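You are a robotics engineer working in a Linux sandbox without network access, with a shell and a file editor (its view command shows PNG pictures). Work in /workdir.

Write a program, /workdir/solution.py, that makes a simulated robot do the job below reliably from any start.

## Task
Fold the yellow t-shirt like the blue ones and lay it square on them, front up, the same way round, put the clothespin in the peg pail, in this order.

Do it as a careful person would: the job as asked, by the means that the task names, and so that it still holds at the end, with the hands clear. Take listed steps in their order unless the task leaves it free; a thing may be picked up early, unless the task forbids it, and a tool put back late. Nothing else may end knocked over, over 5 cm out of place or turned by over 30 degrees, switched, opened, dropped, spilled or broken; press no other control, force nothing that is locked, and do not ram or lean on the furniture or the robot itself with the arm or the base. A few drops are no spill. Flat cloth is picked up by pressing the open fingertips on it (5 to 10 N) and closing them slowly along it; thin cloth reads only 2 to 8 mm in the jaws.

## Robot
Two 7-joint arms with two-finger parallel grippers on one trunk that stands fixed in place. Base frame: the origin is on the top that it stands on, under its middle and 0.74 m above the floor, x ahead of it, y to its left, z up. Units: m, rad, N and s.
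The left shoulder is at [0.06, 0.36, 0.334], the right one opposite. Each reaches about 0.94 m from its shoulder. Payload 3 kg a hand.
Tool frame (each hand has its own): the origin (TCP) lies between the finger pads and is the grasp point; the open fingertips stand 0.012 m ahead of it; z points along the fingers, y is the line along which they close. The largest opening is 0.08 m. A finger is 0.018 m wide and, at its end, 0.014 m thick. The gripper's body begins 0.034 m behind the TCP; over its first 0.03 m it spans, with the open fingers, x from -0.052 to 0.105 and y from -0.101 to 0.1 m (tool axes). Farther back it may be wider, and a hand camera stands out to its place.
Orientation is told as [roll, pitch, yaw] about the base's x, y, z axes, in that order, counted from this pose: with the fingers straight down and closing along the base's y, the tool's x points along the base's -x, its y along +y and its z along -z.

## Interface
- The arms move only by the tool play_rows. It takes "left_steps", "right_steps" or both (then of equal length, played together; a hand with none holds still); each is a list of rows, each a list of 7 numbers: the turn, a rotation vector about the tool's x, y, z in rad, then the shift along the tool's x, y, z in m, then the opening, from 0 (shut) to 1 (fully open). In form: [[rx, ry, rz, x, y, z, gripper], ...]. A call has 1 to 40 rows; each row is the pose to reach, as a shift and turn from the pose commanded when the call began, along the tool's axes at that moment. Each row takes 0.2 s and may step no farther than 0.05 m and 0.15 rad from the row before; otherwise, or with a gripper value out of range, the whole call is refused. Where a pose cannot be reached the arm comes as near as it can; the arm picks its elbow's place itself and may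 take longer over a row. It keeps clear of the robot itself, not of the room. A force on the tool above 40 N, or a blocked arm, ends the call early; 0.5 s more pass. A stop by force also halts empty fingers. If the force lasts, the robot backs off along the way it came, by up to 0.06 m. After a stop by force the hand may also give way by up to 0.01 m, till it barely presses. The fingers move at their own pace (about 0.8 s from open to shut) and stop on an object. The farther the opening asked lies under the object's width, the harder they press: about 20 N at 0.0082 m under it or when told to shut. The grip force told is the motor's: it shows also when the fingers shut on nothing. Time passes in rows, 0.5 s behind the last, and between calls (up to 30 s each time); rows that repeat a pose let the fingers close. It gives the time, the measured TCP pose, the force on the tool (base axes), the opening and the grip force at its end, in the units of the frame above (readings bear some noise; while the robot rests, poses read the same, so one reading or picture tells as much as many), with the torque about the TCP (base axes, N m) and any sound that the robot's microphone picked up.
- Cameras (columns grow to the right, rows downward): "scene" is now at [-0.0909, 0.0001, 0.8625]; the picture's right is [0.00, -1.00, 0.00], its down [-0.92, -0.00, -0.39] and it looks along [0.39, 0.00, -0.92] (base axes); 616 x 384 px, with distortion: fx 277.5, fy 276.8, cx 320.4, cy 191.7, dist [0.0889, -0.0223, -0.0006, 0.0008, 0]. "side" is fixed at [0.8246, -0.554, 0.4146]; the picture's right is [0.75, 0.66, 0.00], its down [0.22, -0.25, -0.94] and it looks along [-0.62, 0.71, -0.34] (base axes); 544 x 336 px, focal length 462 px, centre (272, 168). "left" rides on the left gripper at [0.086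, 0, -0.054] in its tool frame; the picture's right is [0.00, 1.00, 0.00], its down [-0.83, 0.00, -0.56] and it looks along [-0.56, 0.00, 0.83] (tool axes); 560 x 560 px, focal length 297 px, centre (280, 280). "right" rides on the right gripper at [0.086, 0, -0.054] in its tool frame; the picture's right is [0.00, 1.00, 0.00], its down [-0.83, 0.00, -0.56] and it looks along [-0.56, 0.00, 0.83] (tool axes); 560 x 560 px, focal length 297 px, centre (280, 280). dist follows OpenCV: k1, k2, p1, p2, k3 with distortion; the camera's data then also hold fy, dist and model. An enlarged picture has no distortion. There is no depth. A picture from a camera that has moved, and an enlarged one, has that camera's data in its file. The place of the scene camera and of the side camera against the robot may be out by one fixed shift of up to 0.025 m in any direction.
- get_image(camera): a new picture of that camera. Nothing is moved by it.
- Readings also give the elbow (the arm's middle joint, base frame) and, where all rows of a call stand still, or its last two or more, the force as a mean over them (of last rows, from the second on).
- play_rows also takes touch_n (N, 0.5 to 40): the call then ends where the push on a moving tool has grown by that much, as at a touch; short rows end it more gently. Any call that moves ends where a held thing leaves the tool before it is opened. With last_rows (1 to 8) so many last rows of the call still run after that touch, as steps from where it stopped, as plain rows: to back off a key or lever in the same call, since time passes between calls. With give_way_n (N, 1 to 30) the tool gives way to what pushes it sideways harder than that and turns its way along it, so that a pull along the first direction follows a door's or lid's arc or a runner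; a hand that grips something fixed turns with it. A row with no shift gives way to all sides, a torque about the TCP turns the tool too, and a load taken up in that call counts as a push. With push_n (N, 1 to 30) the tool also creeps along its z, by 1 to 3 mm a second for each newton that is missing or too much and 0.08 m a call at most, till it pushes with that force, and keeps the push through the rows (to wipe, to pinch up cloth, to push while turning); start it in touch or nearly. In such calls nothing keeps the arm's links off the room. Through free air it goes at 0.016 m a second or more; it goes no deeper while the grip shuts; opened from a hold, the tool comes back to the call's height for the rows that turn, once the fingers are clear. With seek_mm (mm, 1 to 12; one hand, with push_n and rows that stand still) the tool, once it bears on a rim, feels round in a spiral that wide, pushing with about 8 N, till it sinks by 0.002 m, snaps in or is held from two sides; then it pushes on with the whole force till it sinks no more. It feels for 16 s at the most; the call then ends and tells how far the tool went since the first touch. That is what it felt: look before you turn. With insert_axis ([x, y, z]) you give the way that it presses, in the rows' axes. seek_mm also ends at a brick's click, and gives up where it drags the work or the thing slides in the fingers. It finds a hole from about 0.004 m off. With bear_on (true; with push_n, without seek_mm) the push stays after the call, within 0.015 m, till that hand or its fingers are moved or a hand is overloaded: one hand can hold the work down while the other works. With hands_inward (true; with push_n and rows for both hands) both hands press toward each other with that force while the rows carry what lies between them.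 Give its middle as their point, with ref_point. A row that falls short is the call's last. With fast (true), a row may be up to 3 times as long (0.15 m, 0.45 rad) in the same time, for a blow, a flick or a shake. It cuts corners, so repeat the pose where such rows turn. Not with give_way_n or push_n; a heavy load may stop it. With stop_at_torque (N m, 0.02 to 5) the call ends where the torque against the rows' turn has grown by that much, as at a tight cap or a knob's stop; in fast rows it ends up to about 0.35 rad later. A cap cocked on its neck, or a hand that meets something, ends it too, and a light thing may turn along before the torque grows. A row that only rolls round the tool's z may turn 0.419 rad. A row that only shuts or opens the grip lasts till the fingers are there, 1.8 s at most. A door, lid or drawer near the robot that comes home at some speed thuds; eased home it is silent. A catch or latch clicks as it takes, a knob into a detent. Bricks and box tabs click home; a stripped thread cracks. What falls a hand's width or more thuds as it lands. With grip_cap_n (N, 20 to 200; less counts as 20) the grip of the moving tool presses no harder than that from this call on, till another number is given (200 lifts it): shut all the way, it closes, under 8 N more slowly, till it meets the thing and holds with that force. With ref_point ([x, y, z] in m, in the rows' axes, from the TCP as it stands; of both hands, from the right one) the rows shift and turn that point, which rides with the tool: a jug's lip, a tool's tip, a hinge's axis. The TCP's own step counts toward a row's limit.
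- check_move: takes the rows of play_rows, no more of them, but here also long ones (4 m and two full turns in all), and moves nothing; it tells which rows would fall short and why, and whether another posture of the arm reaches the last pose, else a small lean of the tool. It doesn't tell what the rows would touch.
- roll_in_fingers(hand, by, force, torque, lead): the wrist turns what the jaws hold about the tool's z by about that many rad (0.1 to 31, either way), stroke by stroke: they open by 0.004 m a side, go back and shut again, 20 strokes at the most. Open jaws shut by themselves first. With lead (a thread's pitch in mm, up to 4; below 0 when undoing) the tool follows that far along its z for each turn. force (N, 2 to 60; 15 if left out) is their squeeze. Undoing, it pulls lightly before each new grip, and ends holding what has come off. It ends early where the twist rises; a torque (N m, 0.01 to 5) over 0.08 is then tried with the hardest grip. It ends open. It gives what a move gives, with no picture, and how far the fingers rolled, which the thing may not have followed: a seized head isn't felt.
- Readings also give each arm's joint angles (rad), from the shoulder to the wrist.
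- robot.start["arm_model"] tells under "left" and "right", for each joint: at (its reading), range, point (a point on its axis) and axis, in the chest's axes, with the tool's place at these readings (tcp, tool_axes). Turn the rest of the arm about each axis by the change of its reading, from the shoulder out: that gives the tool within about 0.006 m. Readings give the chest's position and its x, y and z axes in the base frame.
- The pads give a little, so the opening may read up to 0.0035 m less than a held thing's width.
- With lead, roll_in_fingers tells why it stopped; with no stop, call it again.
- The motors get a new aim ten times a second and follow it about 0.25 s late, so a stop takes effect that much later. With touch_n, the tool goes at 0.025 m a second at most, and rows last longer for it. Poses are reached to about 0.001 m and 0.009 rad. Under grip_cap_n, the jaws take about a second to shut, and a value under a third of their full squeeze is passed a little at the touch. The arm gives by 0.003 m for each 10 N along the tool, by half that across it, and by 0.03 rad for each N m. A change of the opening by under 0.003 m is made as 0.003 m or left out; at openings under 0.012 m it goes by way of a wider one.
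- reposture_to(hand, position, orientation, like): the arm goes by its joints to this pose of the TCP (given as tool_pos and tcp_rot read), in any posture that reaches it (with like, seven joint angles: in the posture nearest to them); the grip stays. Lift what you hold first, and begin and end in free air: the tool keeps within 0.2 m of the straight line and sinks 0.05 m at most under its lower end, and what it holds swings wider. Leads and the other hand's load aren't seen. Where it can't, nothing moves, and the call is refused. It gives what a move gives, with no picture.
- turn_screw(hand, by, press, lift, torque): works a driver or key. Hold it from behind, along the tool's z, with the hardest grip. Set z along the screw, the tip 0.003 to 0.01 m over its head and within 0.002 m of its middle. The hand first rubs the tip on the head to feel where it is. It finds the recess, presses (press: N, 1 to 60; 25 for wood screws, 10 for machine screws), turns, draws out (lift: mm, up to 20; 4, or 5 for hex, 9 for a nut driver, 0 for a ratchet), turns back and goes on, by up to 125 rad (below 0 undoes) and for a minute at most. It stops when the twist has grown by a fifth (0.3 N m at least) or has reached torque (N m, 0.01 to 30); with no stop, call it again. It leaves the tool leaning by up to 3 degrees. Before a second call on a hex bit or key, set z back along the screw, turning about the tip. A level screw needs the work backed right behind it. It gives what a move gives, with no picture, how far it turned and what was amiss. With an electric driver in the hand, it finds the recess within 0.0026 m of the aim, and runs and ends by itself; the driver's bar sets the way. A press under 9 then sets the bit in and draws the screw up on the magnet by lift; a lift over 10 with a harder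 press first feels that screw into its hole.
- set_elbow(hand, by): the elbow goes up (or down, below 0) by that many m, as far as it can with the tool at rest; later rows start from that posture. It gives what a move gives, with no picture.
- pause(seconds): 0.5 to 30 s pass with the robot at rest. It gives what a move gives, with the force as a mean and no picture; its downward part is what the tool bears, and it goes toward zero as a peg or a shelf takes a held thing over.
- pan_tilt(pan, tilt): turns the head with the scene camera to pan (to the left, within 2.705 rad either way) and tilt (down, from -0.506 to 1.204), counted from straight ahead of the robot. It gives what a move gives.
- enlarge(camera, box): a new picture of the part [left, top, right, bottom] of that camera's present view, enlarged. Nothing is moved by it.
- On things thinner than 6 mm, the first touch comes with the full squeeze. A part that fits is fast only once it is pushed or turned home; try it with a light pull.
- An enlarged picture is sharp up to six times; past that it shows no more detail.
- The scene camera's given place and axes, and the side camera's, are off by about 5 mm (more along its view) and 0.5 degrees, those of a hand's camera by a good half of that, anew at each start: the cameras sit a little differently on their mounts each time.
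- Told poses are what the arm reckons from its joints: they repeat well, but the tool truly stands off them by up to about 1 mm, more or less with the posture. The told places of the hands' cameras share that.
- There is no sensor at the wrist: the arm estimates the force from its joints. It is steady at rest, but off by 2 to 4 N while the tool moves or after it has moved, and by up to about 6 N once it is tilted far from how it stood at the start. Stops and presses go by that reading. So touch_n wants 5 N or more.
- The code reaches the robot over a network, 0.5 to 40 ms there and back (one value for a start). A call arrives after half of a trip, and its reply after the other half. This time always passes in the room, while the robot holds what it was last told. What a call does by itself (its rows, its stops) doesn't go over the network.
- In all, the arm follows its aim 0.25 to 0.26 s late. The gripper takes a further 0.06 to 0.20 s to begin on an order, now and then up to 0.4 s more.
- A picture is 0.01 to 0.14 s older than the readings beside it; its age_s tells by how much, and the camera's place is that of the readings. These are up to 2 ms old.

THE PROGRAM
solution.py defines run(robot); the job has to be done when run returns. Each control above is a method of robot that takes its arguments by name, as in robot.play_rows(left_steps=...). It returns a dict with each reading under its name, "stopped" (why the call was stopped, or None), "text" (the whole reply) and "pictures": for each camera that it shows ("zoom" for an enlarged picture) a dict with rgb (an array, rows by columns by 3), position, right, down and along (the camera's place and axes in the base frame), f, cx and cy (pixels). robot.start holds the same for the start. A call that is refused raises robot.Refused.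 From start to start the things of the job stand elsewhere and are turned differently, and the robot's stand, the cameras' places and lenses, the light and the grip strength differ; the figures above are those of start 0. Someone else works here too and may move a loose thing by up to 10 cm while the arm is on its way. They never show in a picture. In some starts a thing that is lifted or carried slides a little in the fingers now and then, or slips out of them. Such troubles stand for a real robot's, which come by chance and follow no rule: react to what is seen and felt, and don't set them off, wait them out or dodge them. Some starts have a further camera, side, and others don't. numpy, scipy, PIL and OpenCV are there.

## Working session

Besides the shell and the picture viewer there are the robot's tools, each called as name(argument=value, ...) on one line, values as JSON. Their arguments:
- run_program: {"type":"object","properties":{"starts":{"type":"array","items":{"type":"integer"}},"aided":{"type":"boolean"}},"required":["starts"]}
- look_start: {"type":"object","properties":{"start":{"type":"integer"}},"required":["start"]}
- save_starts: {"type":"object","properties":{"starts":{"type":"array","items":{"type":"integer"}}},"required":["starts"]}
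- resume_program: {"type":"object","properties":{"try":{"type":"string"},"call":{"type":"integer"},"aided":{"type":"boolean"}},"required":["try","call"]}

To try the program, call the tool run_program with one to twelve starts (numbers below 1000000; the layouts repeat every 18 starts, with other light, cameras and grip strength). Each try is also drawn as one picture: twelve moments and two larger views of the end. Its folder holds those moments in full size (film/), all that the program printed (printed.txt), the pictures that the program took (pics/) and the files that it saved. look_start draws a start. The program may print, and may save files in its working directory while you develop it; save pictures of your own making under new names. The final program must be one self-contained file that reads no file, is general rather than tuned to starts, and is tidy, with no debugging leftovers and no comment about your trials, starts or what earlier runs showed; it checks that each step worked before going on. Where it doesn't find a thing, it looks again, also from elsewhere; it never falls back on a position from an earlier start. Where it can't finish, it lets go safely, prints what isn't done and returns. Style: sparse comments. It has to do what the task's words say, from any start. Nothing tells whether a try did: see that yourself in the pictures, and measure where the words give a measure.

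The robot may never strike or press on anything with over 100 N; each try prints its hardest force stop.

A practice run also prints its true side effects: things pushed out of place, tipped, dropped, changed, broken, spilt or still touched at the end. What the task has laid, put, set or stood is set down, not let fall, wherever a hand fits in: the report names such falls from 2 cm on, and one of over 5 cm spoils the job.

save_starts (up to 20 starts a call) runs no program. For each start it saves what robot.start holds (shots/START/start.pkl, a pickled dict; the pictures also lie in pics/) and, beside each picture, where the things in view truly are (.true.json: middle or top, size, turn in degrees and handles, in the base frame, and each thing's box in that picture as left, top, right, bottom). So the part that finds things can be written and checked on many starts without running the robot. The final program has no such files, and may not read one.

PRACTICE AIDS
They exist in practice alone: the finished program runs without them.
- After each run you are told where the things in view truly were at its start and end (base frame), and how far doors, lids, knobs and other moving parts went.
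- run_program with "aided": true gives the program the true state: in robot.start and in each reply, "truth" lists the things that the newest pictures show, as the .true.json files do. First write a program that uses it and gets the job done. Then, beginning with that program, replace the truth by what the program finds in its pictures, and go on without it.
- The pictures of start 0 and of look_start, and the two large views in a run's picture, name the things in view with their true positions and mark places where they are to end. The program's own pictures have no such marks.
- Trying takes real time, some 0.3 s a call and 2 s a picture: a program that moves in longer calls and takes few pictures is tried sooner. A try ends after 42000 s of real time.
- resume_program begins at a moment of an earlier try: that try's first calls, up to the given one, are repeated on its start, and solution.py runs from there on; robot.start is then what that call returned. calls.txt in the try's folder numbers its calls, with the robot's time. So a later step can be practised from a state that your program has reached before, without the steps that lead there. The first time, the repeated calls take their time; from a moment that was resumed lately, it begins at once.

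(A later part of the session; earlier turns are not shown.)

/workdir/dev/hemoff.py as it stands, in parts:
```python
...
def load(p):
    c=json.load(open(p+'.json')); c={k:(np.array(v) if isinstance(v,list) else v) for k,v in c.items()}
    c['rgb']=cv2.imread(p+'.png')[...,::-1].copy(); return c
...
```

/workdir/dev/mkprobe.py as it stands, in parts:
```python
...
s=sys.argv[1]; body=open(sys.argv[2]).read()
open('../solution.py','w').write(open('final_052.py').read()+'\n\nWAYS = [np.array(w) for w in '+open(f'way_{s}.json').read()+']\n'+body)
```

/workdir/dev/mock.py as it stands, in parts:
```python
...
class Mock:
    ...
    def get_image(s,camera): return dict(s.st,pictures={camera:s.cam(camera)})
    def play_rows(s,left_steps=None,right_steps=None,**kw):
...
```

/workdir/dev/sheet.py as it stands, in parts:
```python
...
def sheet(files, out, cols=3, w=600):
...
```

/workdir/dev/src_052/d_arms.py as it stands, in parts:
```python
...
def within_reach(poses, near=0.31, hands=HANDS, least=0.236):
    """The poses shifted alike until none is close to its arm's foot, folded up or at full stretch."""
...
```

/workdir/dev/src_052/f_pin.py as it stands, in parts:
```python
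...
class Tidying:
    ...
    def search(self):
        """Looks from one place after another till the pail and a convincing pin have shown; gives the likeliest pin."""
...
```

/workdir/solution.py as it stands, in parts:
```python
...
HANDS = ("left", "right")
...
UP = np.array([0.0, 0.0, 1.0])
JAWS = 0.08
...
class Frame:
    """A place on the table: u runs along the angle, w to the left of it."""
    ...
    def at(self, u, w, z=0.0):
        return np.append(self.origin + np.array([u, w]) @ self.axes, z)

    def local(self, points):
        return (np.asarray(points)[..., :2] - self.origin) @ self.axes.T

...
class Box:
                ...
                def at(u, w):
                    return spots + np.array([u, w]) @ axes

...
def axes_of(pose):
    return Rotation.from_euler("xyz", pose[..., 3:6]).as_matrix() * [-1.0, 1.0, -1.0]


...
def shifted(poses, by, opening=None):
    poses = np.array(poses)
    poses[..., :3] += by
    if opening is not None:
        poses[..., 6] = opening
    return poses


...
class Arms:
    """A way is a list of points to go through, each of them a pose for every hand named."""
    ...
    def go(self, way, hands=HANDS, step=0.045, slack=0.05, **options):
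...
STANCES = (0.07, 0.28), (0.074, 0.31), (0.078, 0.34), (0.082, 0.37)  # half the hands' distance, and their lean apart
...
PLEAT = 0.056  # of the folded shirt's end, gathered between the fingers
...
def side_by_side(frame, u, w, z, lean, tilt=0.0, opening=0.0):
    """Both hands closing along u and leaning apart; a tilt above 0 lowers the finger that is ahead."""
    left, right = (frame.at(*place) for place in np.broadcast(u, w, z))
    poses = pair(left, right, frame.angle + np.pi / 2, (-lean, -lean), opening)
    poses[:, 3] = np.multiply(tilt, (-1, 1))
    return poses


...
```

resume_program(try="052_start221", call=71, aided=true)

```text
start 221: the program ran to its end; ended at 137 s after 11 calls; force stops 0; side effects: small tee is still touched; picture: runs/055_start221/film.png
truly, at the start (base frame, m): small yellow t-shirt middle [0.36, -0.145, 0.002], its own corners (two of the hem, then the upper outer ends) [[0.613, -0.277, 0.002], [0.566, 0.053, 0.002], [0.211, 0.089, 0.003], [0.282, -0.411, 0.003]], the middle of its top edge [0.159, -0.173, 0.002], 100% lying open; clothespin middle [0.077, 0.225, 0.005], turned 90.0 degrees; peg pail middle [0.209, 0.248, 0.043], turned -83.0 degrees; small folded blue t-shirt middle [0.496, 0.315, 0.031], turned 76.0 degrees; small folded blue t-shirt middle [0.487, 0.315, 0.01], turned 74.0 degrees
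truly, at the end (base frame, m): small yellow t-shirt middle [0.615, 0.289, 0.19], its own corners (two of the hem, then the upper outer ends) [[0.598, 0.274, 0.285], [0.598, 0.322, 0.266], [0.607, 0.223, 0.225], [0.593, 0.296, 0.175]], the middle of its top edge [0.587, 0.272, 0.285], 9% lying open; clothespin middle [0.077, 0.225, 0.005], turned 90.0 degrees; peg pail middle [0.209, 0.248, 0.043], turned -83.0 degrees; small folded blue t-shirt middle [0.496, 0.315, 0.031], turned 76.0 degrees; small folded blue t-shirt middle [0.487, 0.315, 0.01], turned 74.0 degrees
peel t 129.5 open [0.0048, 0.006] corners [[-0.01, -0.021, 0.006], [-0.011, 0.026, -0.013], [0.029, -0.069, -0.041], [0.029, -0.001, -0.095]] time: 129.5 | left_tool_pos: [0.3726, 0.0477, 0.1082] | left_tcp_rot: [0.396, -0.276, -2.178] | left_contact_force: [-2.6, 0.0, -0.8] | left_wrist_torque: [-0.07, -0.22, 0.02] | left_opening: 0.0048 | left_grasp_
swung t 135.1 open [0.0046, 0.006] corners [[-0.006, -0.021, 0.009], [-0.016, 0.026, -0.01], [0.013, -0.069, -0.051], [-0.015, -0.0, -0.101]] time: 135.1 | left_tool_pos: [0.6224, 0.3621, 0.2753] | left_tcp_rot: [-0.007, -0.276, -1.784] | left_contact_force: [-1.3, -0.7, 0.8] | left_wrist_torque: [0.09, -0.05, -0.16] | left_opening: 0.0046 | left_grasp
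later t 135.1 open [0.0046, 0.006] corners [[-0.006, -0.021, 0.009], [-0.016, 0.026, -0.01], [0.014, -0.069, -0.051], [-0.015, -0.0, -0.101]] time: 135.1 | left_tool_pos: [0.6224, 0.3621, 0.2753] | left_tcp_rot: [-0.007, -0.276, -1.784] | left_contact_force: [-1.3, -0.7, 0.8] | left_wrist_torque: [0.09, -0.05, -0.16] | left_opening: 0.0046 | left_grasp
```

```bash
cd /workdir; python - <<'EOF'
import cv2, numpy as np
a=cv2.imread('runs/055_start221/stages.png')
def col(n,m): return np.vstack([cv2.resize(cv2.imread(f'runs/052_start221/pics/{p}.png'),(320,320)) for p in (n,m)])
cv2.imwrite('pics/sheet.png',np.hstack([a[:,:640],col('091_left','092_right'),col('095_left','096_right'),col('100_left','101_right')]))
EOF
```

```text
(no output)
```

View /workdir/pics/sheet.png

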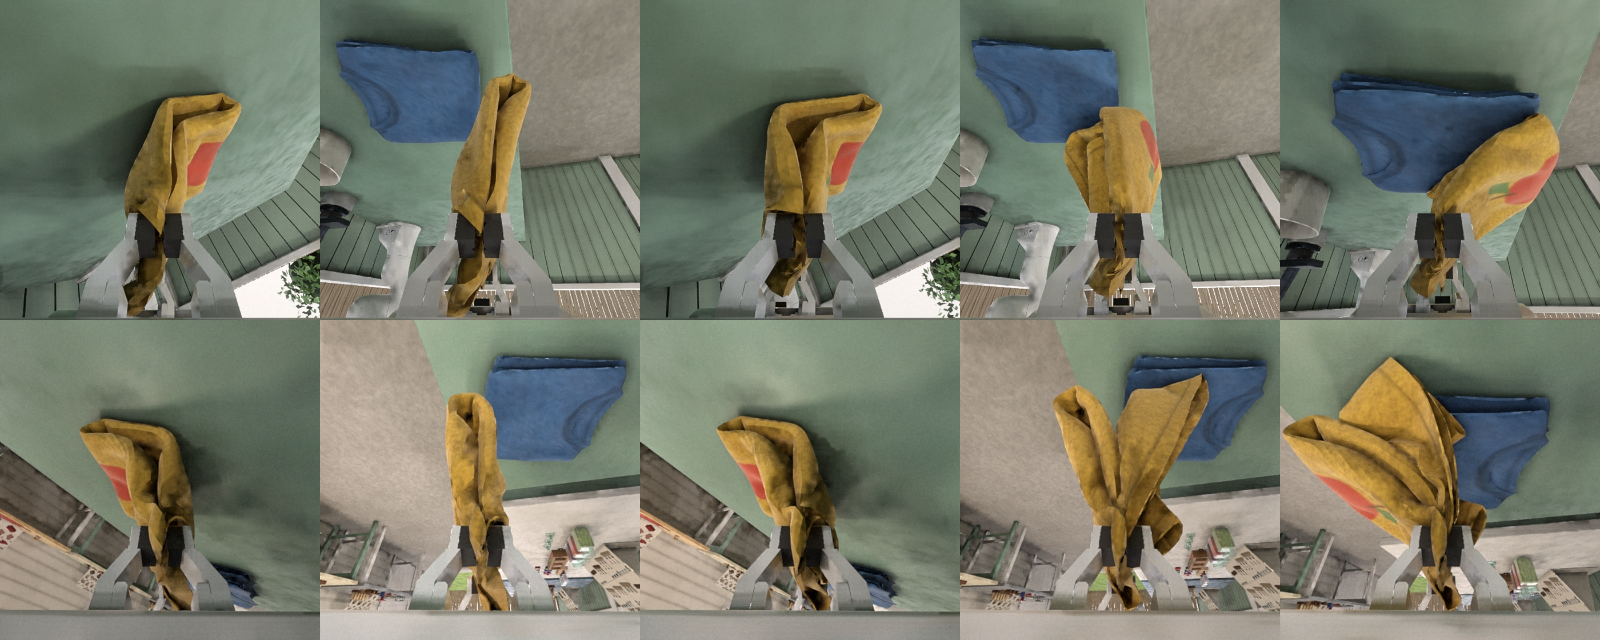

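```bash
cd /workdir/dev; cat gripsheet.py; cat hemoff.py; cat hang3.py | head -60; ls ../runs | grep -E "start(116|130)$"
```

```text
import pickle,sys,cv2,numpy as np
R=pickle.load(open('hemoff.pkl','rb')); k=int(sys.argv[1]); box=eval(sys.argv[2]); W=int(sys.argv[3]); tiles=[]
for s in sys.argv[4:]:
    o=next(o for o in R if o['s']==s); ims=[]
    for h in (0,1):
        im=cv2.imread(o['names'][k][h]+'.png')[box[1]:box[3],box[0]:box[2]]
        if h: im=im[:,::-1]
        im=cv2.resize(np.clip(255*(im/255.)**0.65,0,255).astype(np.uint8),(W,int(W*im.shape[0]/im.shape[1])),interpolation=cv2.INTER_CUBIC); cv2.putText(im,s+'LR'[h],(3,18),0,0.6,(0,0,255),2); ims.append(im)
    tiles.append(np.hstack(ims))
n=1800//(2*W); tiles+=[tiles[0]*0]*(-len(tiles)%n)
cv2.imwrite('../pics/sheet.png',np.vstack([np.hstack(tiles[i:i+n]) for i in range(0,len(tiles),n)]))
import sys, json, glob, types, pickle, numpy as np, cv2, cam as C
from multiprocessing import Pool
M={}; exec(compile(open('final_052.py').read(),'s','exec'),M); m=types.SimpleNamespace(**M)
def load(p):
    c=json.load(open(p+'.json')); c={k:(np.array(v) if isinstance(v,list) else v) for k,v in c.items()}
    c['rgb']=cv2.imread(p+'.png')[...,::-1].copy(); return c
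def job(d):
    s=d.split('start')[1]
    P=[p[:-4] for p in sorted(glob.glob(d+'/pics/*.png')) if '000_' not in p and 'scene' not in p]
    S=[p[:-4] for p in sorted(glob.glob(d+'/pics/*scene.png')) if int(p.split('/')[-1][:3])>50]
    P=[p for p in P if p<S[0]]; names=[P[i:i+2] for i in range(0,len(P),2)]
    pairs=[[load(p) for p in pr] for pr in names]
    high=[i for i,pr in enumerate(pairs) if min(c['position'][2] for c in pr)>0.38]
    areas={i:m.area(m.cloth_in([m.View(c,0.007) for c in pairs[i]])) for i in high}
    strip=[i for i in high if 0.065<areas[i]<0.095][-1]
    out=[]
    for b in [i for i in high if i>strip and i-1 in high and i+2<len(pairs)]:
        smask=m.cloth_in([m.View(c,0.005) for c in pairs[strip]]); mask=m.cloth_in([m.View(c,0.01) for c in pairs[b]])
        mid=m.GRID[mask].mean(0); box=m.Box(mask,m.heading(m.GRID[smask].mean(0)-mid)); f=box.frame
        col=[m.edge(box.points,0,-1,w-0.008,w+0.008) for w in (0.07,-0.07)]
        sp=f.local(m.GRID[smask]); hem=[m.edge(sp,0,-1,w-0.008,w+0.008) for w in (0.07,-0.07)]
        sides=[m.edge(sp,1,g,hem[0]+0.01,hem[0]+0.05) for g in (1,-1)]
        outer=np.mean(col)-0.003
        out.append(dict(d=d,s=s,frame=(f.origin,f.angle),outer=outer,col=col,hem=hem,sides=sides,length=box.length,names=names[b:b+5]))
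    return out
if __name__=='__main__':
    D=[d for r in sys.argv[1:] for d in sorted(glob.glob(f'../runs/{r}_start*'))]
    with Pool(8) as p: R=[o for out in p.map(job,D) for o in out]
    pickle.dump(R,open('hemoff.pkl','wb'))
    for o in sorted(R,key=lambda o:-(max(o['hem'])-o['outer'])):
        print(o['s'],'L%d'%(int(o['s'])%18),'hem-outer %+.0f %+.0f'%tuple(1000*(np.array(o['hem'])-o['outer'])),'sides %.0f %.0f'%tuple(1000*np.array(o['sides'])),'len %.0f'%(1000*o['length']))
from hang import *
D=pickle.load(open('hang.pkl','rb')); X=[]
def tcp(c):
    r,d,a=c['right'],c['down'],c['along']
    x=-0.829*d-0.559*a; z=-0.559*d+0.829*a
    return c['position']-0.086*x+0.054*z
for e in D:
    if e['Q'] is None: continue
    L=open(e['d']+'/log.txt').read()
    m=re.findall(r'show \d+ laid frame (\[.*?\]) (\S+)',L)[-1]; pile=Frame(eval(m[0]),np.radians(float(m[1])))
    cs=[load(p) for p in e['Q']]; T=pile.local(np.array([tcp(c) for c in cs])); u0=T[:,0].mean(); S=[];W=[]
    try:
        for c,sign in zip(cs,(1,-1)):
            v=View(c,PILE_TOP+0.003); pts=pile.local(GRID[blob(v.cloth&(np.abs(pile.local(GRID))<[0.14,0.13]).all(-1))]); 
            line=border(pts,1,sign,u0+0.03,u0+0.085); S.append(slope(line,1)); W.append(np.median(line[len(line)//2:,1]))
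    except Failed: print('fail',e['d']); continue
    X.append([e['turn'],e['off'][1],np.mean(S),np.mean(W),T[:,1].mean(),(T[1,0]-T[0,0])/0.14])
    print(e['d'][8:],' '.join('%6.3f'%x for x in X[-1]+W+S))
X=np.array(X,float)
for t in (0,1):
  for cols in ([2],[3],[3,4],[2,3,4],[2,3,4,5]):
    A=np.column_stack([X[:,cols],np.ones(len(X))]); w=np.linalg.lstsq(A,X[:,t],rcond=None)[0]
    print(cols,w.round(2),'std',X[:,t].std().round(4),'res',(A@w-X[:,t]).std().round(4),'max',np.abs(A@w-X[:,t]).max().round(3))
042_start116
043_start116
046_start130
```

```bash
cd /workdir/dev; python - <<'EOF'
import pickle
R=pickle.load(open('hemoff.pkl','rb')); print([o['s'] for o in R])
EOF
python gripsheet.py 2 "(130,230,430,560)" 300 221 226 130 216 217 218 219 220 222
```

```text
['120', '121', '122', '123', '124', '125', '128', '130', '130', '133', '134', '136', '137', '145', '151', '152', '154', '155', '156', '157', '158', '161', '163', '172', '173', '180', '181', '183', '186', '187', '190', '191', '194', '197', '199', '209', '212', '216', '217', '218', '219', '220', '221', '222', '223', '224', '225', '226', '227']
```

View /workdir/pics/sheet.png

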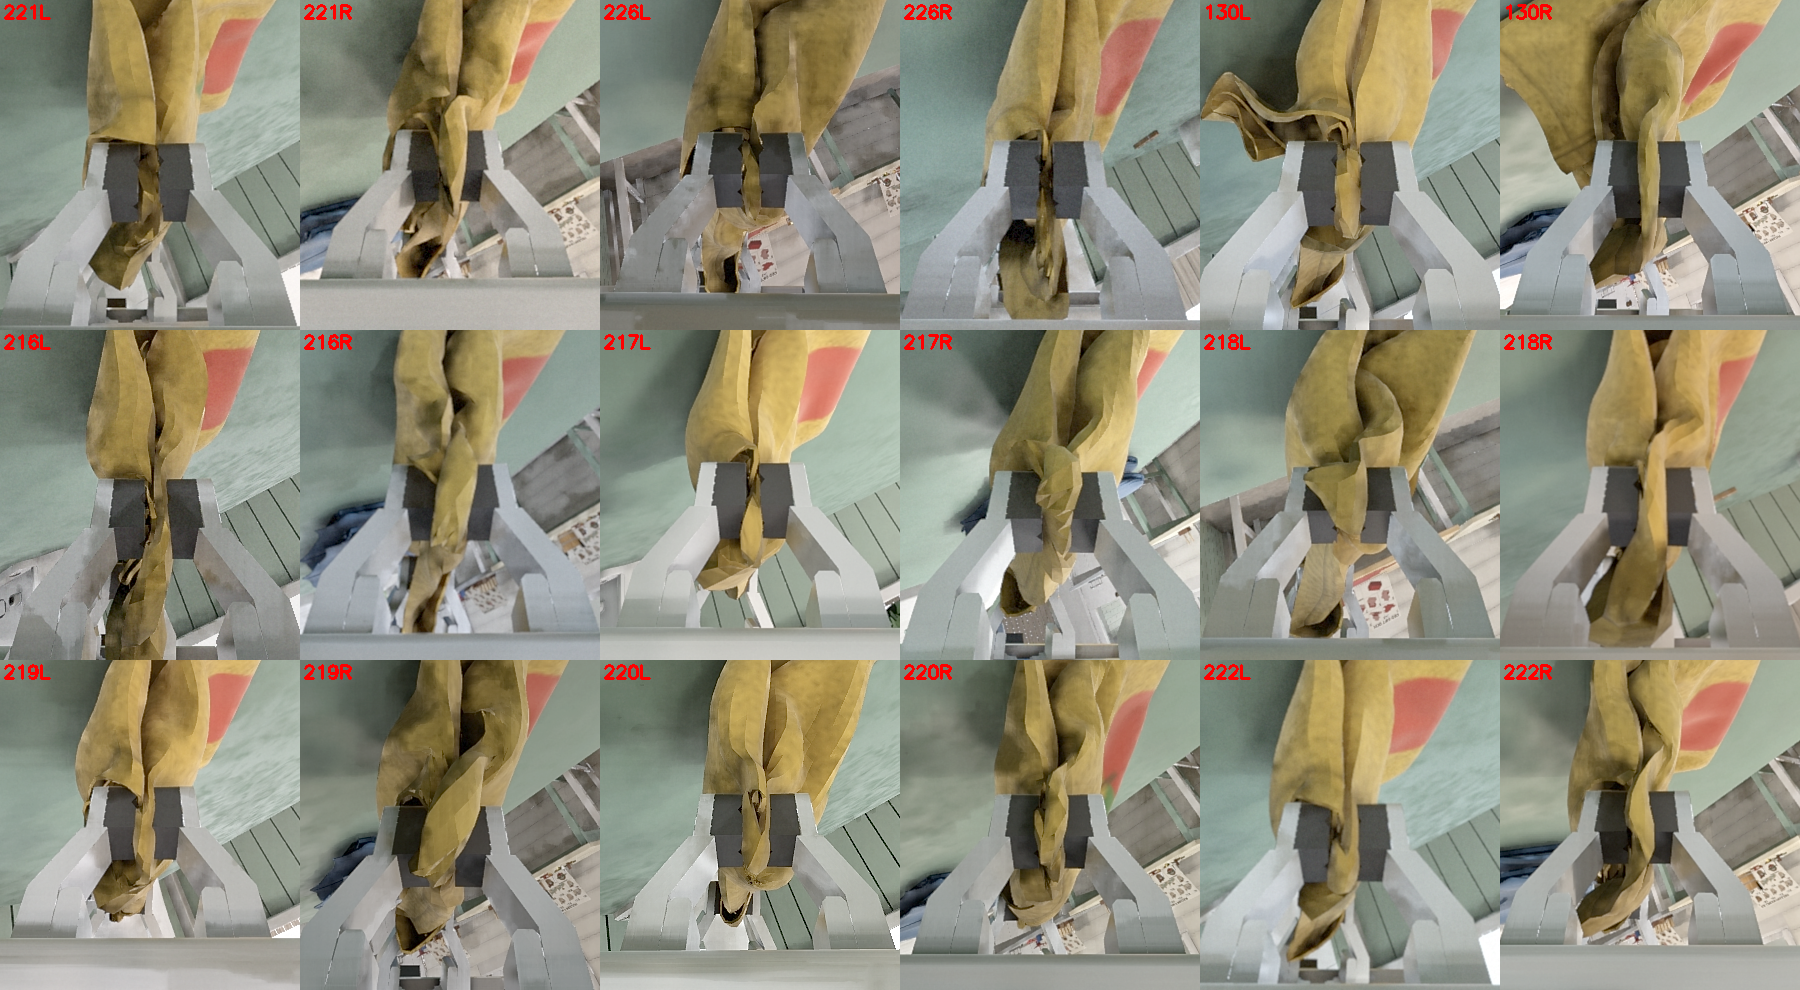

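```bash
cd /workdir/dev; cat > mkbench.py <<'EOF'
import sys, json, pickle, numpy as np
R=pickle.load(open('hemoff.pkl','rb'))
B=[dict(s=o['s'],origin=np.round(o['frame'][0],5).tolist(),angle=round(float(o['frame'][1]),5),outer=round(float(o['outer']),5),length=round(float(o['length']),4),hem=np.round(o['hem'],4).tolist()) for o in R if int(o['s'])>=216]
open('../solution.py','w').write(open('final_052.py').read()+'\n\nBENCH = '+repr(B)+'\nOPT = dict('+sys.argv[2]+')\n'+open(sys.argv[1]).read())
EOF
cat > probe_stage.py <<'EOF'

def things(state):
    t = state["truth"]
    return {o["name"]: o for o in (t["things"] if isinstance(t, dict) else t)}


def run(robot):
    arms = Arms(robot)
    mid = arms.poses()[:, :2].mean(0)
    b = min(BENCH, key=lambda b: np.linalg.norm(Frame(b["origin"], b["angle"]).at(b["outer"] + 0.028, 0)[:2] - mid))
    frame, outer = Frame(b["origin"], b["angle"]), b["outer"]
    spread, lean = STANCES[0] if np.linalg.norm(np.diff(arms.poses()[:, :2], axis=0)) < 0.145 else STANCES[2]
    tiles = []
    def look(tag):
        replies = [robot.get_image(camera=h) for h in HANDS]
        shirt = next(o for n, o in things(replies[0]).items() if "yellow" in n or "tee" in n)
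        p = arms.poses()
        print(tag, "u", (1000 * (frame.local(p)[:, 0] - outer)).round(1), "z", (1000 * p[:, 2]).round(1), "open", [arms.state[h + "_opening"] for h in HANDS],
              "F", [np.r_[frame.axes @ arms.state[h + "_contact_force"][:2], arms.state[h + "_contact_force"][2]].round(1).tolist() for h in HANDS],
              "hem", [(1000 * np.r_[frame.local(c) - [outer, 0], c[2]]).round().tolist() for c in np.array(shirt["own_corners"])[:2]], arms.state["stopped"])
        ims = [r["pictures"][h]["rgb"][200:500, 110:450, ::-1] for r, h in zip(replies, HANDS)]
        tiles.append(np.vstack([ims[0], ims[1][:, ::-1]]))
    poses = side_by_side(frame, outer + PLEAT / 2, (spread, -spread), 0.028, lean, -0.12, PLEAT)
    arms.go([shifted(poses, height * UP) for height in (0.025, 0.008, 0)], slack=0.01)
    drift = np.append(frame.axes[0], 0)
    def part(shares):
        steps = {}
        for hand, pose in zip(HANDS, arms.poses()):
            shift = PLEAT * (drift @ axes_of(pose) / 2 + abs(pose[3]) / 4 * UP)
            steps[hand + "_steps"] = [np.r_[0, 0, 0, shift * (shares[0] - share), PLEAT / JAWS * share].tolist() for share in shares[1:]]
        arms.state = robot.play_rows(**steps, push_n=9)
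        arms.opening = dict.fromkeys(HANDS, PLEAT * shares[-1])
        look(str(shares[-1]))
    for shares in ((1, 1, 1, 1, 1), (1, 0.7), (0.7, 0.4), (0.4, 0.1, 0)):
        part(shares)
    arms.go([side_by_side(frame, outer + a, (spread, -spread), z, lean, s * -0.4) for a, z, s in ((0.055, 0.07, 0.7), (0.1, 0.11, 1))], step=0.03)
    look("peel")
    cv2.imwrite("stages.png", np.clip(255 * (np.hstack(tiles) / 255.) ** 0.7, 0, 255).astype(np.uint8))
EOF
python mkbench.py probe_stage.py ""
```

```text
(no output)
```

resume_program(try="052_start221", call=69, aided=true)

```text
start 221: the program ran to its end; ended at 132 s after 16 calls; force stops 1, the hardest at 40 N; side effects: small tee is still touched; picture: runs/056_start221/film.png
truly, at the start (base frame, m): small yellow t-shirt middle [0.36, -0.145, 0.002], its own corners (two of the hem, then the upper outer ends) [[0.613, -0.277, 0.002], [0.566, 0.053, 0.002], [0.211, 0.089, 0.003], [0.282, -0.411, 0.003]], the middle of its top edge [0.159, -0.173, 0.002], 100% lying open; clothespin middle [0.077, 0.225, 0.005], turned 90.0 degrees; peg pail middle [0.209, 0.248, 0.043], turned -83.0 degrees; small folded blue t-shirt middle [0.496, 0.315, 0.031], turned 76.0 degrees; small folded blue t-shirt middle [0.487, 0.315, 0.01], turned 74.0 degrees
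truly, at the end (base frame, m): small yellow t-shirt middle [0.369, -0.038, 0.046], its own corners (two of the hem, then the upper outer ends) [[0.311, -0.021, 0.112], [0.339, 0.013, 0.093], [0.321, -0.087, 0.072], [0.357, -0.028, 0.015]], the middle of its top edge [0.309, -0.02, 0.114], 18% lying open; clothespin middle [0.077, 0.225, 0.005], turned 90.0 degrees; peg pail middle [0.209, 0.248, 0.043], turned -83.0 degrees; small folded blue t-shirt middle [0.487, 0.315, 0.01], turned 74.0 degrees; small folded blue t-shirt middle [0.496, 0.315, 0.031], turned 76.0 degrees
1 u [29.  28.8] z [20.8 22.5] open [0.0564, 0.0562] F [[0.2, -1.7, 2.9], [-0.9, -2.2, 1.2]] hem [[19.0, -16.0, 14.0], [21.0, 14.0, 8.0]] None
0.7 u [37.3 37.5] z [20.1 21. ] open [0.0396, 0.0379] F [[-2.0, -1.3, 1.0], [-0.6, -1.5, -0.5]] hem [[20.0, -15.0, 14.0], [24.0, 15.0, 8.0]] None
0.4 u [46.2 46.2] z [18.  19.5] open [0.0228, 0.0206] F [[-1.5, -1.2, 3.6], [0.0, -1.6, 4.3]] hem [[25.0, -18.0, 20.0], [27.0, 18.0, 9.0]] None
0 u [58.1 56.3] z [17.9 19.1] open [0.0077, 0.0084] F [[-1.8, -2.8, 6.5], [-2.2, 0.4, 6.7]] hem [[44.0, -20.0, 28.0], [41.0, 20.0, 9.0]] None
peel u [100.3 101.6] z [107.  107.4] open [0.007, 0.0077] F [[-0.3, -3.9, -1.1], [-1.4, 0.1, -2.9]] hem [[89.0, -22.0, 112.0], [93.0, 22.0, 93.0]] None
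```

View /workdir/runs/056_start221/stages.png

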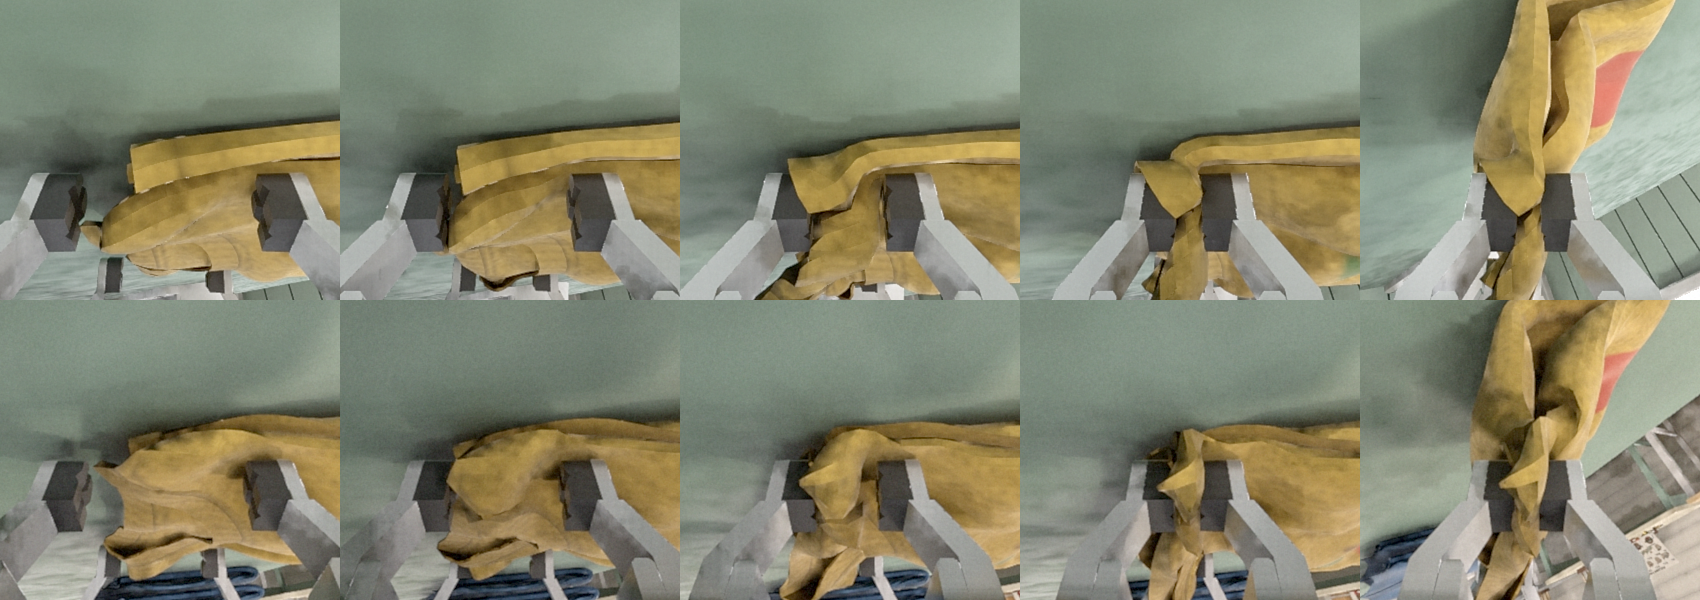

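```bash
cd /workdir/dev; cat > probe_bench.py <<'EOF'

def things(state):
    t = state["truth"]
    return {o["name"]: o for o in (t["things"] if isinstance(t, dict) else t)}


def run(robot):
    O = dict(pleat=0.056, out=0.0, tilt=-0.12, tilt1=None, hold=4, close=(0.7, 0.4, 0.1, 0), z=0.028, force=9, sink=0.25, split=False, shake=True); O.update(OPT)
    arms = Arms(robot)
    mid = arms.poses()[:, :2].mean(0)
    b = min(BENCH, key=lambda b: np.linalg.norm(Frame(b["origin"], b["angle"]).at(b["outer"] + 0.028, 0)[:2] - mid))
    frame, outer, pleat = Frame(b["origin"], b["angle"]), b["outer"], O["pleat"]
    spread, lean = STANCES[0] if np.linalg.norm(np.diff(arms.poses()[:, :2], axis=0)) < 0.145 else STANCES[2]
    tiles = []
    def look(tag, pics=True):
        replies = [robot.get_image(camera=h) for h in (HANDS if pics else HANDS[:1])]
        shirt = next(o for n, o in things(replies[0]).items() if "yellow" in n or "tee" in n)
        p = arms.poses(); m = np.r_[frame.local(p).mean(0), p[:, 2].mean()]
        print(tag, "u", (1000 * (frame.local(p)[:, 0] - outer)).round(1), "z", (1000 * p[:, 2]).round(1), "open", [arms.state[h + "_opening"] for h in HANDS],
              "Fz", [arms.state[h + "_contact_force"][2] for h in HANDS],
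              "hem", [(1000 * (np.r_[frame.local(c), c[2]] - m)).round().astype(int).tolist() for c in np.array(shirt["own_corners"])[:2]], arms.state["stopped"])
        if pics:
            ims = [r["pictures"][h]["rgb"][150:500, 130:430, ::-1] for r, h in zip(replies, HANDS)]
            tiles.append(np.hstack([ims[0], ims[1][:, ::-1]]))
    poses = side_by_side(frame, outer - O["out"] + pleat / 2, (spread, -spread), O["z"], lean, O["tilt"], pleat)
    arms.go([shifted(poses, height * UP) for height in (0.025, 0.008, 0)], slack=0.01)
    drift = np.append(frame.axes[0], 0)
    def part(shares, **options):
        steps = {}
        for hand, pose, sign in zip(HANDS, arms.poses(), (-1, 1)):
            shift = pose[6] * (drift @ axes_of(pose) / 2 + abs(pose[3]) * O["sink"] * UP)
            more = 0 if O["tilt1"] is None else sign * O["tilt1"] - pose[3]
            steps[hand + "_steps"] = [np.r_[-more * (1 - share), 0, 0, shift * (1 - share), pose[6] / JAWS * share].tolist() for share in shares]
        arms.state = robot.play_rows(**steps, **options)
    if O["split"]:
        part((1,) * O["hold"], push_n=O["force"]); look("pressed", False)
    for options in ({"push_n": O["force"]}, {"push_n": O["force"]}, {}):
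        part((1,) * (1 if O["split"] else O["hold"]) + tuple(O["close"]), **options)
        if not arms.state["stopped"]:
            break
        print("stopped", [arms.state[h + "_opening"] for h in HANDS])
        for hand in HANDS:
            arms.opening[hand] = arms.state[hand + "_opening"] if arms.state[hand + "_opening"] > 0.012 else 0.0
    arms.opening = dict.fromkeys(HANDS, 0.0)
    look("pinched")
    end = outer - O["out"] + pleat
    at = lambda a, z, s: within_reach(side_by_side(frame, end + a, (spread, -spread), z, lean, s * -0.4), 0)
    arms.go([at(0, 0.07, 0.7), at(0.044, 0.11, 1)], step=0.03)
    look("peel")
    if O["shake"]:
        arms.go([at(0.107, 0.19, 1), at(0.13, 0.29, 0.7), at(0.13, 0.29, 0)], step=0.04)
        arms.go([at(0.13, z, 0) for z in (0.33, 0.29, 0.33, 0.29, 0.33, 0.29)], step=0.045)
        look("shaken")
    cv2.imwrite("stages.png", np.clip(255 * (np.hstack(tiles) / 255.) ** 0.7, 0, 255).astype(np.uint8))
EOF
python mkbench.py probe_bench.py "hold=10, split=True, z=0.025, pleat=0.066, close=(0.85,0.7,0.55,0.4,0.25,0.1,0)"
```

```text
(no output)
```

resume_program(try="052_start221", call=69, aided=true)

```text
start 221: the program ran to its end; ended at 137 s after 13 calls; force stops 0; side effects: small tee is still touched; picture: runs/057_start221/film.png
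truly, at the start (base frame, m): small yellow t-shirt middle [0.36, -0.145, 0.002], its own corners (two of the hem, then the upper outer ends) [[0.613, -0.277, 0.002], [0.566, 0.053, 0.002], [0.211, 0.089, 0.003], [0.282, -0.411, 0.003]], the middle of its top edge [0.159, -0.173, 0.002], 100% lying open; clothespin middle [0.077, 0.225, 0.005], turned 90.0 degrees; peg pail middle [0.209, 0.248, 0.043], turned -83.0 degrees; small folded blue t-shirt middle [0.496, 0.315, 0.031], turned 76.0 degrees; small folded blue t-shirt middle [0.487, 0.315, 0.01], turned 74.0 degrees
truly, at the end (base frame, m): small yellow t-shirt middle [0.418, -0.07, 0.218], its own corners (two of the hem, then the upper outer ends) [[0.375, -0.073, 0.298], [0.403, -0.032, 0.286], [0.386, -0.13, 0.254], [0.404, -0.056, 0.207]], the middle of its top edge [0.383, -0.074, 0.304], 8% lying open; clothespin middle [0.077, 0.225, 0.005], turned 90.0 degrees; peg pail middle [0.209, 0.248, 0.043], turned -83.0 degrees; small folded blue t-shirt middle [0.496, 0.315, 0.031], turned 76.0 degrees; small folded blue t-shirt middle [0.487, 0.315, 0.01], turned 74.0 degrees
pressed u [34.3 33.9] z [18.9 19.1] open [0.0662, 0.066] Fz [11.8, 8.3] hem [[-15, -16, -5], [-13, 14, -11]] None
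pinched u [68.  67.1] z [17.6 18.9] open [0.0074, 0.0079] Fz [7.7, 8.8] hem [[-29, -27, 10], [-24, 22, -7]] None
peel u [109.1 110.6] z [107.8 106.9] open [0.0072, 0.0077] Fz [-1.2, -2.8] hem [[-23, -27, -2], [-19, 21, -9]] None
shaken u [195.9 195.5] z [291.2 290. ] open [0.007, 0.0074] Fz [0.6, 0.3] hem [[-24, -27, 7], [-25, 22, -5]] None
```

View /workdir/runs/057_start221/stages.png

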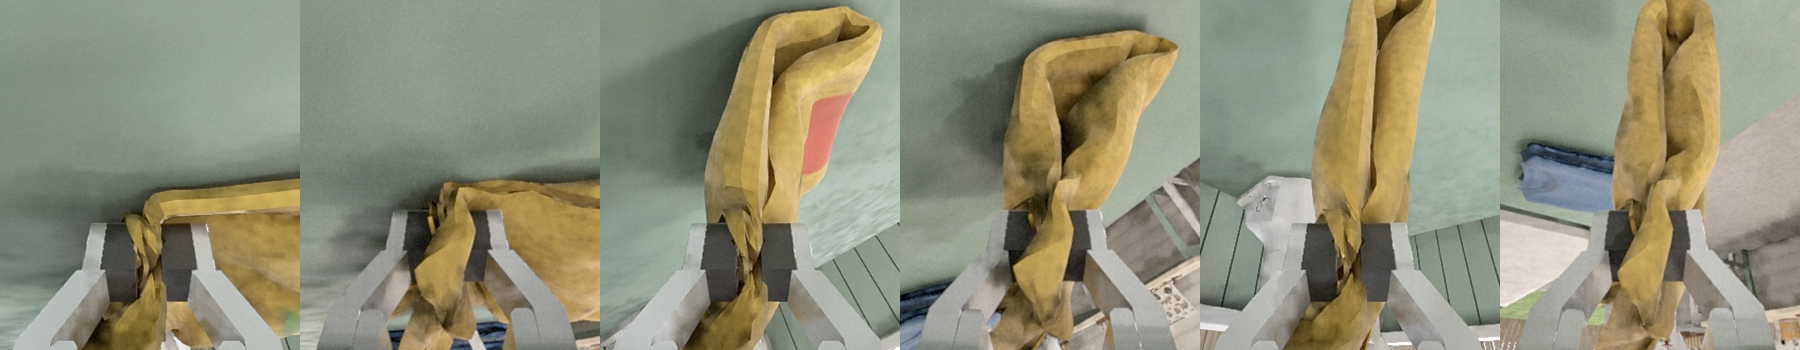

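```bash
cd /workdir/dev; cat grips2.py; grep -n "note\|trace" src/e_fold.py src/d_arms.py | head -30; python mkbench.py probe_bench.py "hold=9, z=0.025, close=(0.84,0.68,0.52,0.36,0.2,0)"
```

```text
import sys,glob,re
for run in sys.argv[1:]:
  for d in sorted(glob.glob(f'/workdir/runs/{run}_start*')):
    try: L=open(d+'/log.txt').read().split('\n')
    except: continue
    out=[];stage='?'
    order=next((re.search(r'order=(-?1)',l).group(1) for l in L if '## plan risk' in l),'?')
    for i,l in enumerate(L):
        m=re.match(r'-- show \d+ (\w+)',l)
        if m: stage={'shirt':'G1','turned':'S','strip':'G2','bundle':'G3'}.get(m.group(1),'x')
        if re.match(r'-- snap \d+ pinched',l) and stage!='G3':
            op=lambda ls,h:[1000*float(re.search(r'op ([\d.]+)',x).group(1)) for x in ls if x.startswith('    '+h+' ')]
            stop='!' if any('stopped in' in x for x in L[i-8:i]) else ' '
            a=[op(L[i-5:i],h)[-1] for h in 'lr']; b=[(op(L[i:i+8],h) or [0])[0] for h in 'lr']
            if order=='-1' and stage!='G2': a,b=a[::-1],b[::-1]
            out.append('%s%s %.1f>%.1f %.1f>%.1f'%(stage,stop,a[0],b[0],a[1],b[1]))
    print(d.split('/')[-1].ljust(12),' | '.join(out))
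src/e_fold.py:133:        note("side", sleeve=sleeve, hem=hem, area=area(mask))
src/e_fold.py:168:            note("half", upper=upper, lower=lower, start=start, goal=goal, area=area(mask))
src/e_fold.py:207:        note("bundle", length=bundle.length, width=bundle.width, red=max(area(view.red & bundle.mask) for view in views) * 1e4)
src/e_fold.py:218:        note("peel", cloth=behind * 1e4)
src/e_fold.py:244:            note("plan3", stance=stance, tilt=tilt)
src/e_fold.py:266:        note("lay", first=tries[np.flatnonzero(beyond < beyond.min() + 0.003)[0]], beyond=beyond.min(), turn=turn)
src/e_fold.py:287:        note("landed", middles=np.array(middles), weights=np.array(weights), hands=hands, turn=np.degrees(turn))
src/e_fold.py:328:        note("laid", length=laid.length, width=laid.width, off=pile.frame.local(laid.frame.origin), turn=np.degrees(laid.frame.angle - pile.frame.angle), pile=np.array([pile.length, pile.width]), corner=off, square=self.square)
src/d_arms.py:127:            note("check refused")
src/d_arms.py:129:        note("check", text=text[:170])
src/d_arms.py:137:            trace(self, hands, dense[:40])
src/d_arms.py:160:        trace(self, HANDS, None)
src/d_arms.py:180:            note("home")
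src/d_arms.py:218:            trace(self, HANDS, None)
```

resume_program(try="052_start221", call=69, aided=true)

```text
start 221: the program ran to its end; ended at 136 s after 11 calls; force stops 0; side effects: small tee is still touched; picture: runs/058_start221/film.png
truly, at the start (base frame, m): small yellow t-shirt middle [0.36, -0.145, 0.002], its own corners (two of the hem, then the upper outer ends) [[0.613, -0.277, 0.002], [0.566, 0.053, 0.002], [0.211, 0.089, 0.003], [0.282, -0.411, 0.003]], the middle of its top edge [0.159, -0.173, 0.002], 100% lying open; clothespin middle [0.077, 0.225, 0.005], turned 90.0 degrees; peg pail middle [0.209, 0.248, 0.043], turned -83.0 degrees; small folded blue t-shirt middle [0.496, 0.315, 0.031], turned 76.0 degrees; small folded blue t-shirt middle [0.487, 0.315, 0.01], turned 74.0 degrees
truly, at the end (base frame, m): small yellow t-shirt middle [0.407, -0.067, 0.206], its own corners (two of the hem, then the upper outer ends) [[0.382, -0.072, 0.303], [0.402, -0.034, 0.292], [0.378, -0.127, 0.243], [0.39, -0.052, 0.192]], the middle of its top edge [0.377, -0.075, 0.306], 9% lying open; clothespin middle [0.077, 0.225, 0.005], turned 90.0 degrees; peg pail middle [0.209, 0.248, 0.043], turned -83.0 degrees; small folded blue t-shirt middle [0.496, 0.315, 0.031], turned 76.0 degrees; small folded blue t-shirt middle [0.487, 0.315, 0.01], turned 74.0 degrees
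pinched u [58.1 56.4] z [17.4 18.7] open [0.0048, 0.0055] Fz [7.2, 6.3] hem [[-17, -23, 15], [-18, 21, 0]] None
peel u [ 99.6 100.8] z [108.1 107.3] open [0.0046, 0.0053] Fz [-1.0, -2.0] hem [[-13, -24, 8], [-14, 22, -3]] None
shaken u [186.1 186.7] z [289.4 290.2] open [0.0046, 0.005] Fz [0.2, 0.5] hem [[-10, -22, 13], [-15, 20, 2]] None
```

View /workdir/runs/058_start221/stages.png

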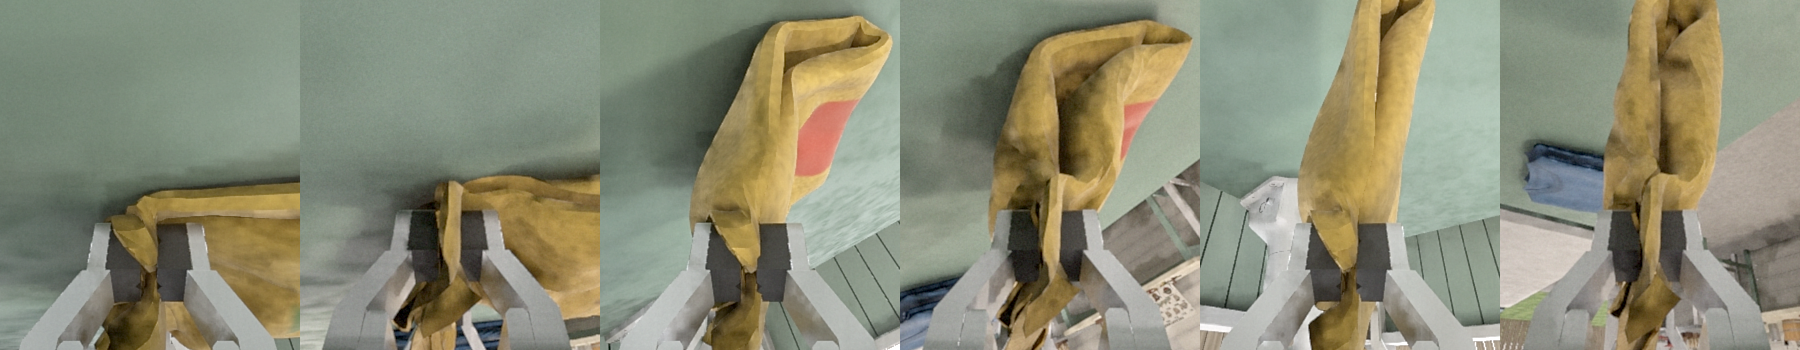

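```bash
cd /workdir/dev; python - <<'EOF'
import glob,re
for d in sorted(glob.glob('../runs/04[0-7]_start*')):
    try: L=open(d+'/log.txt').read().split('\n')
    except: continue
    for i,l in enumerate(L):
        if l.startswith('## peel'):
            # find the pinch trace before
            ts=[j for j in range(i) if L[j].startswith('t=') and 'rows=0' in L[j]]
            j=ts[-1]
            f=lambda x:(float(re.search(r'\[(.*?)\]',x).group(1).split(',')[2])*1000, float(re.search(r'F \[(.*?)\]',x).group(1).split(',')[2]), 1000*float(re.search(r'op ([\d.]+)',x).group(1)))
            print(d[8:], 'z %.0f F %.0f op %.1f'%f(L[j+1]),'| z %.0f F %.0f op %.1f'%f(L[j+2]), l[8:], 'STOP' if 'stop=None' not in L[j] or 'rows=0' in ''.join(L[j-4:j]) else '')
EOF
```

```text
Traceback (most recent call last):
  File "<stdin>", line 9, in <module>
IndexError: list index out of range
```

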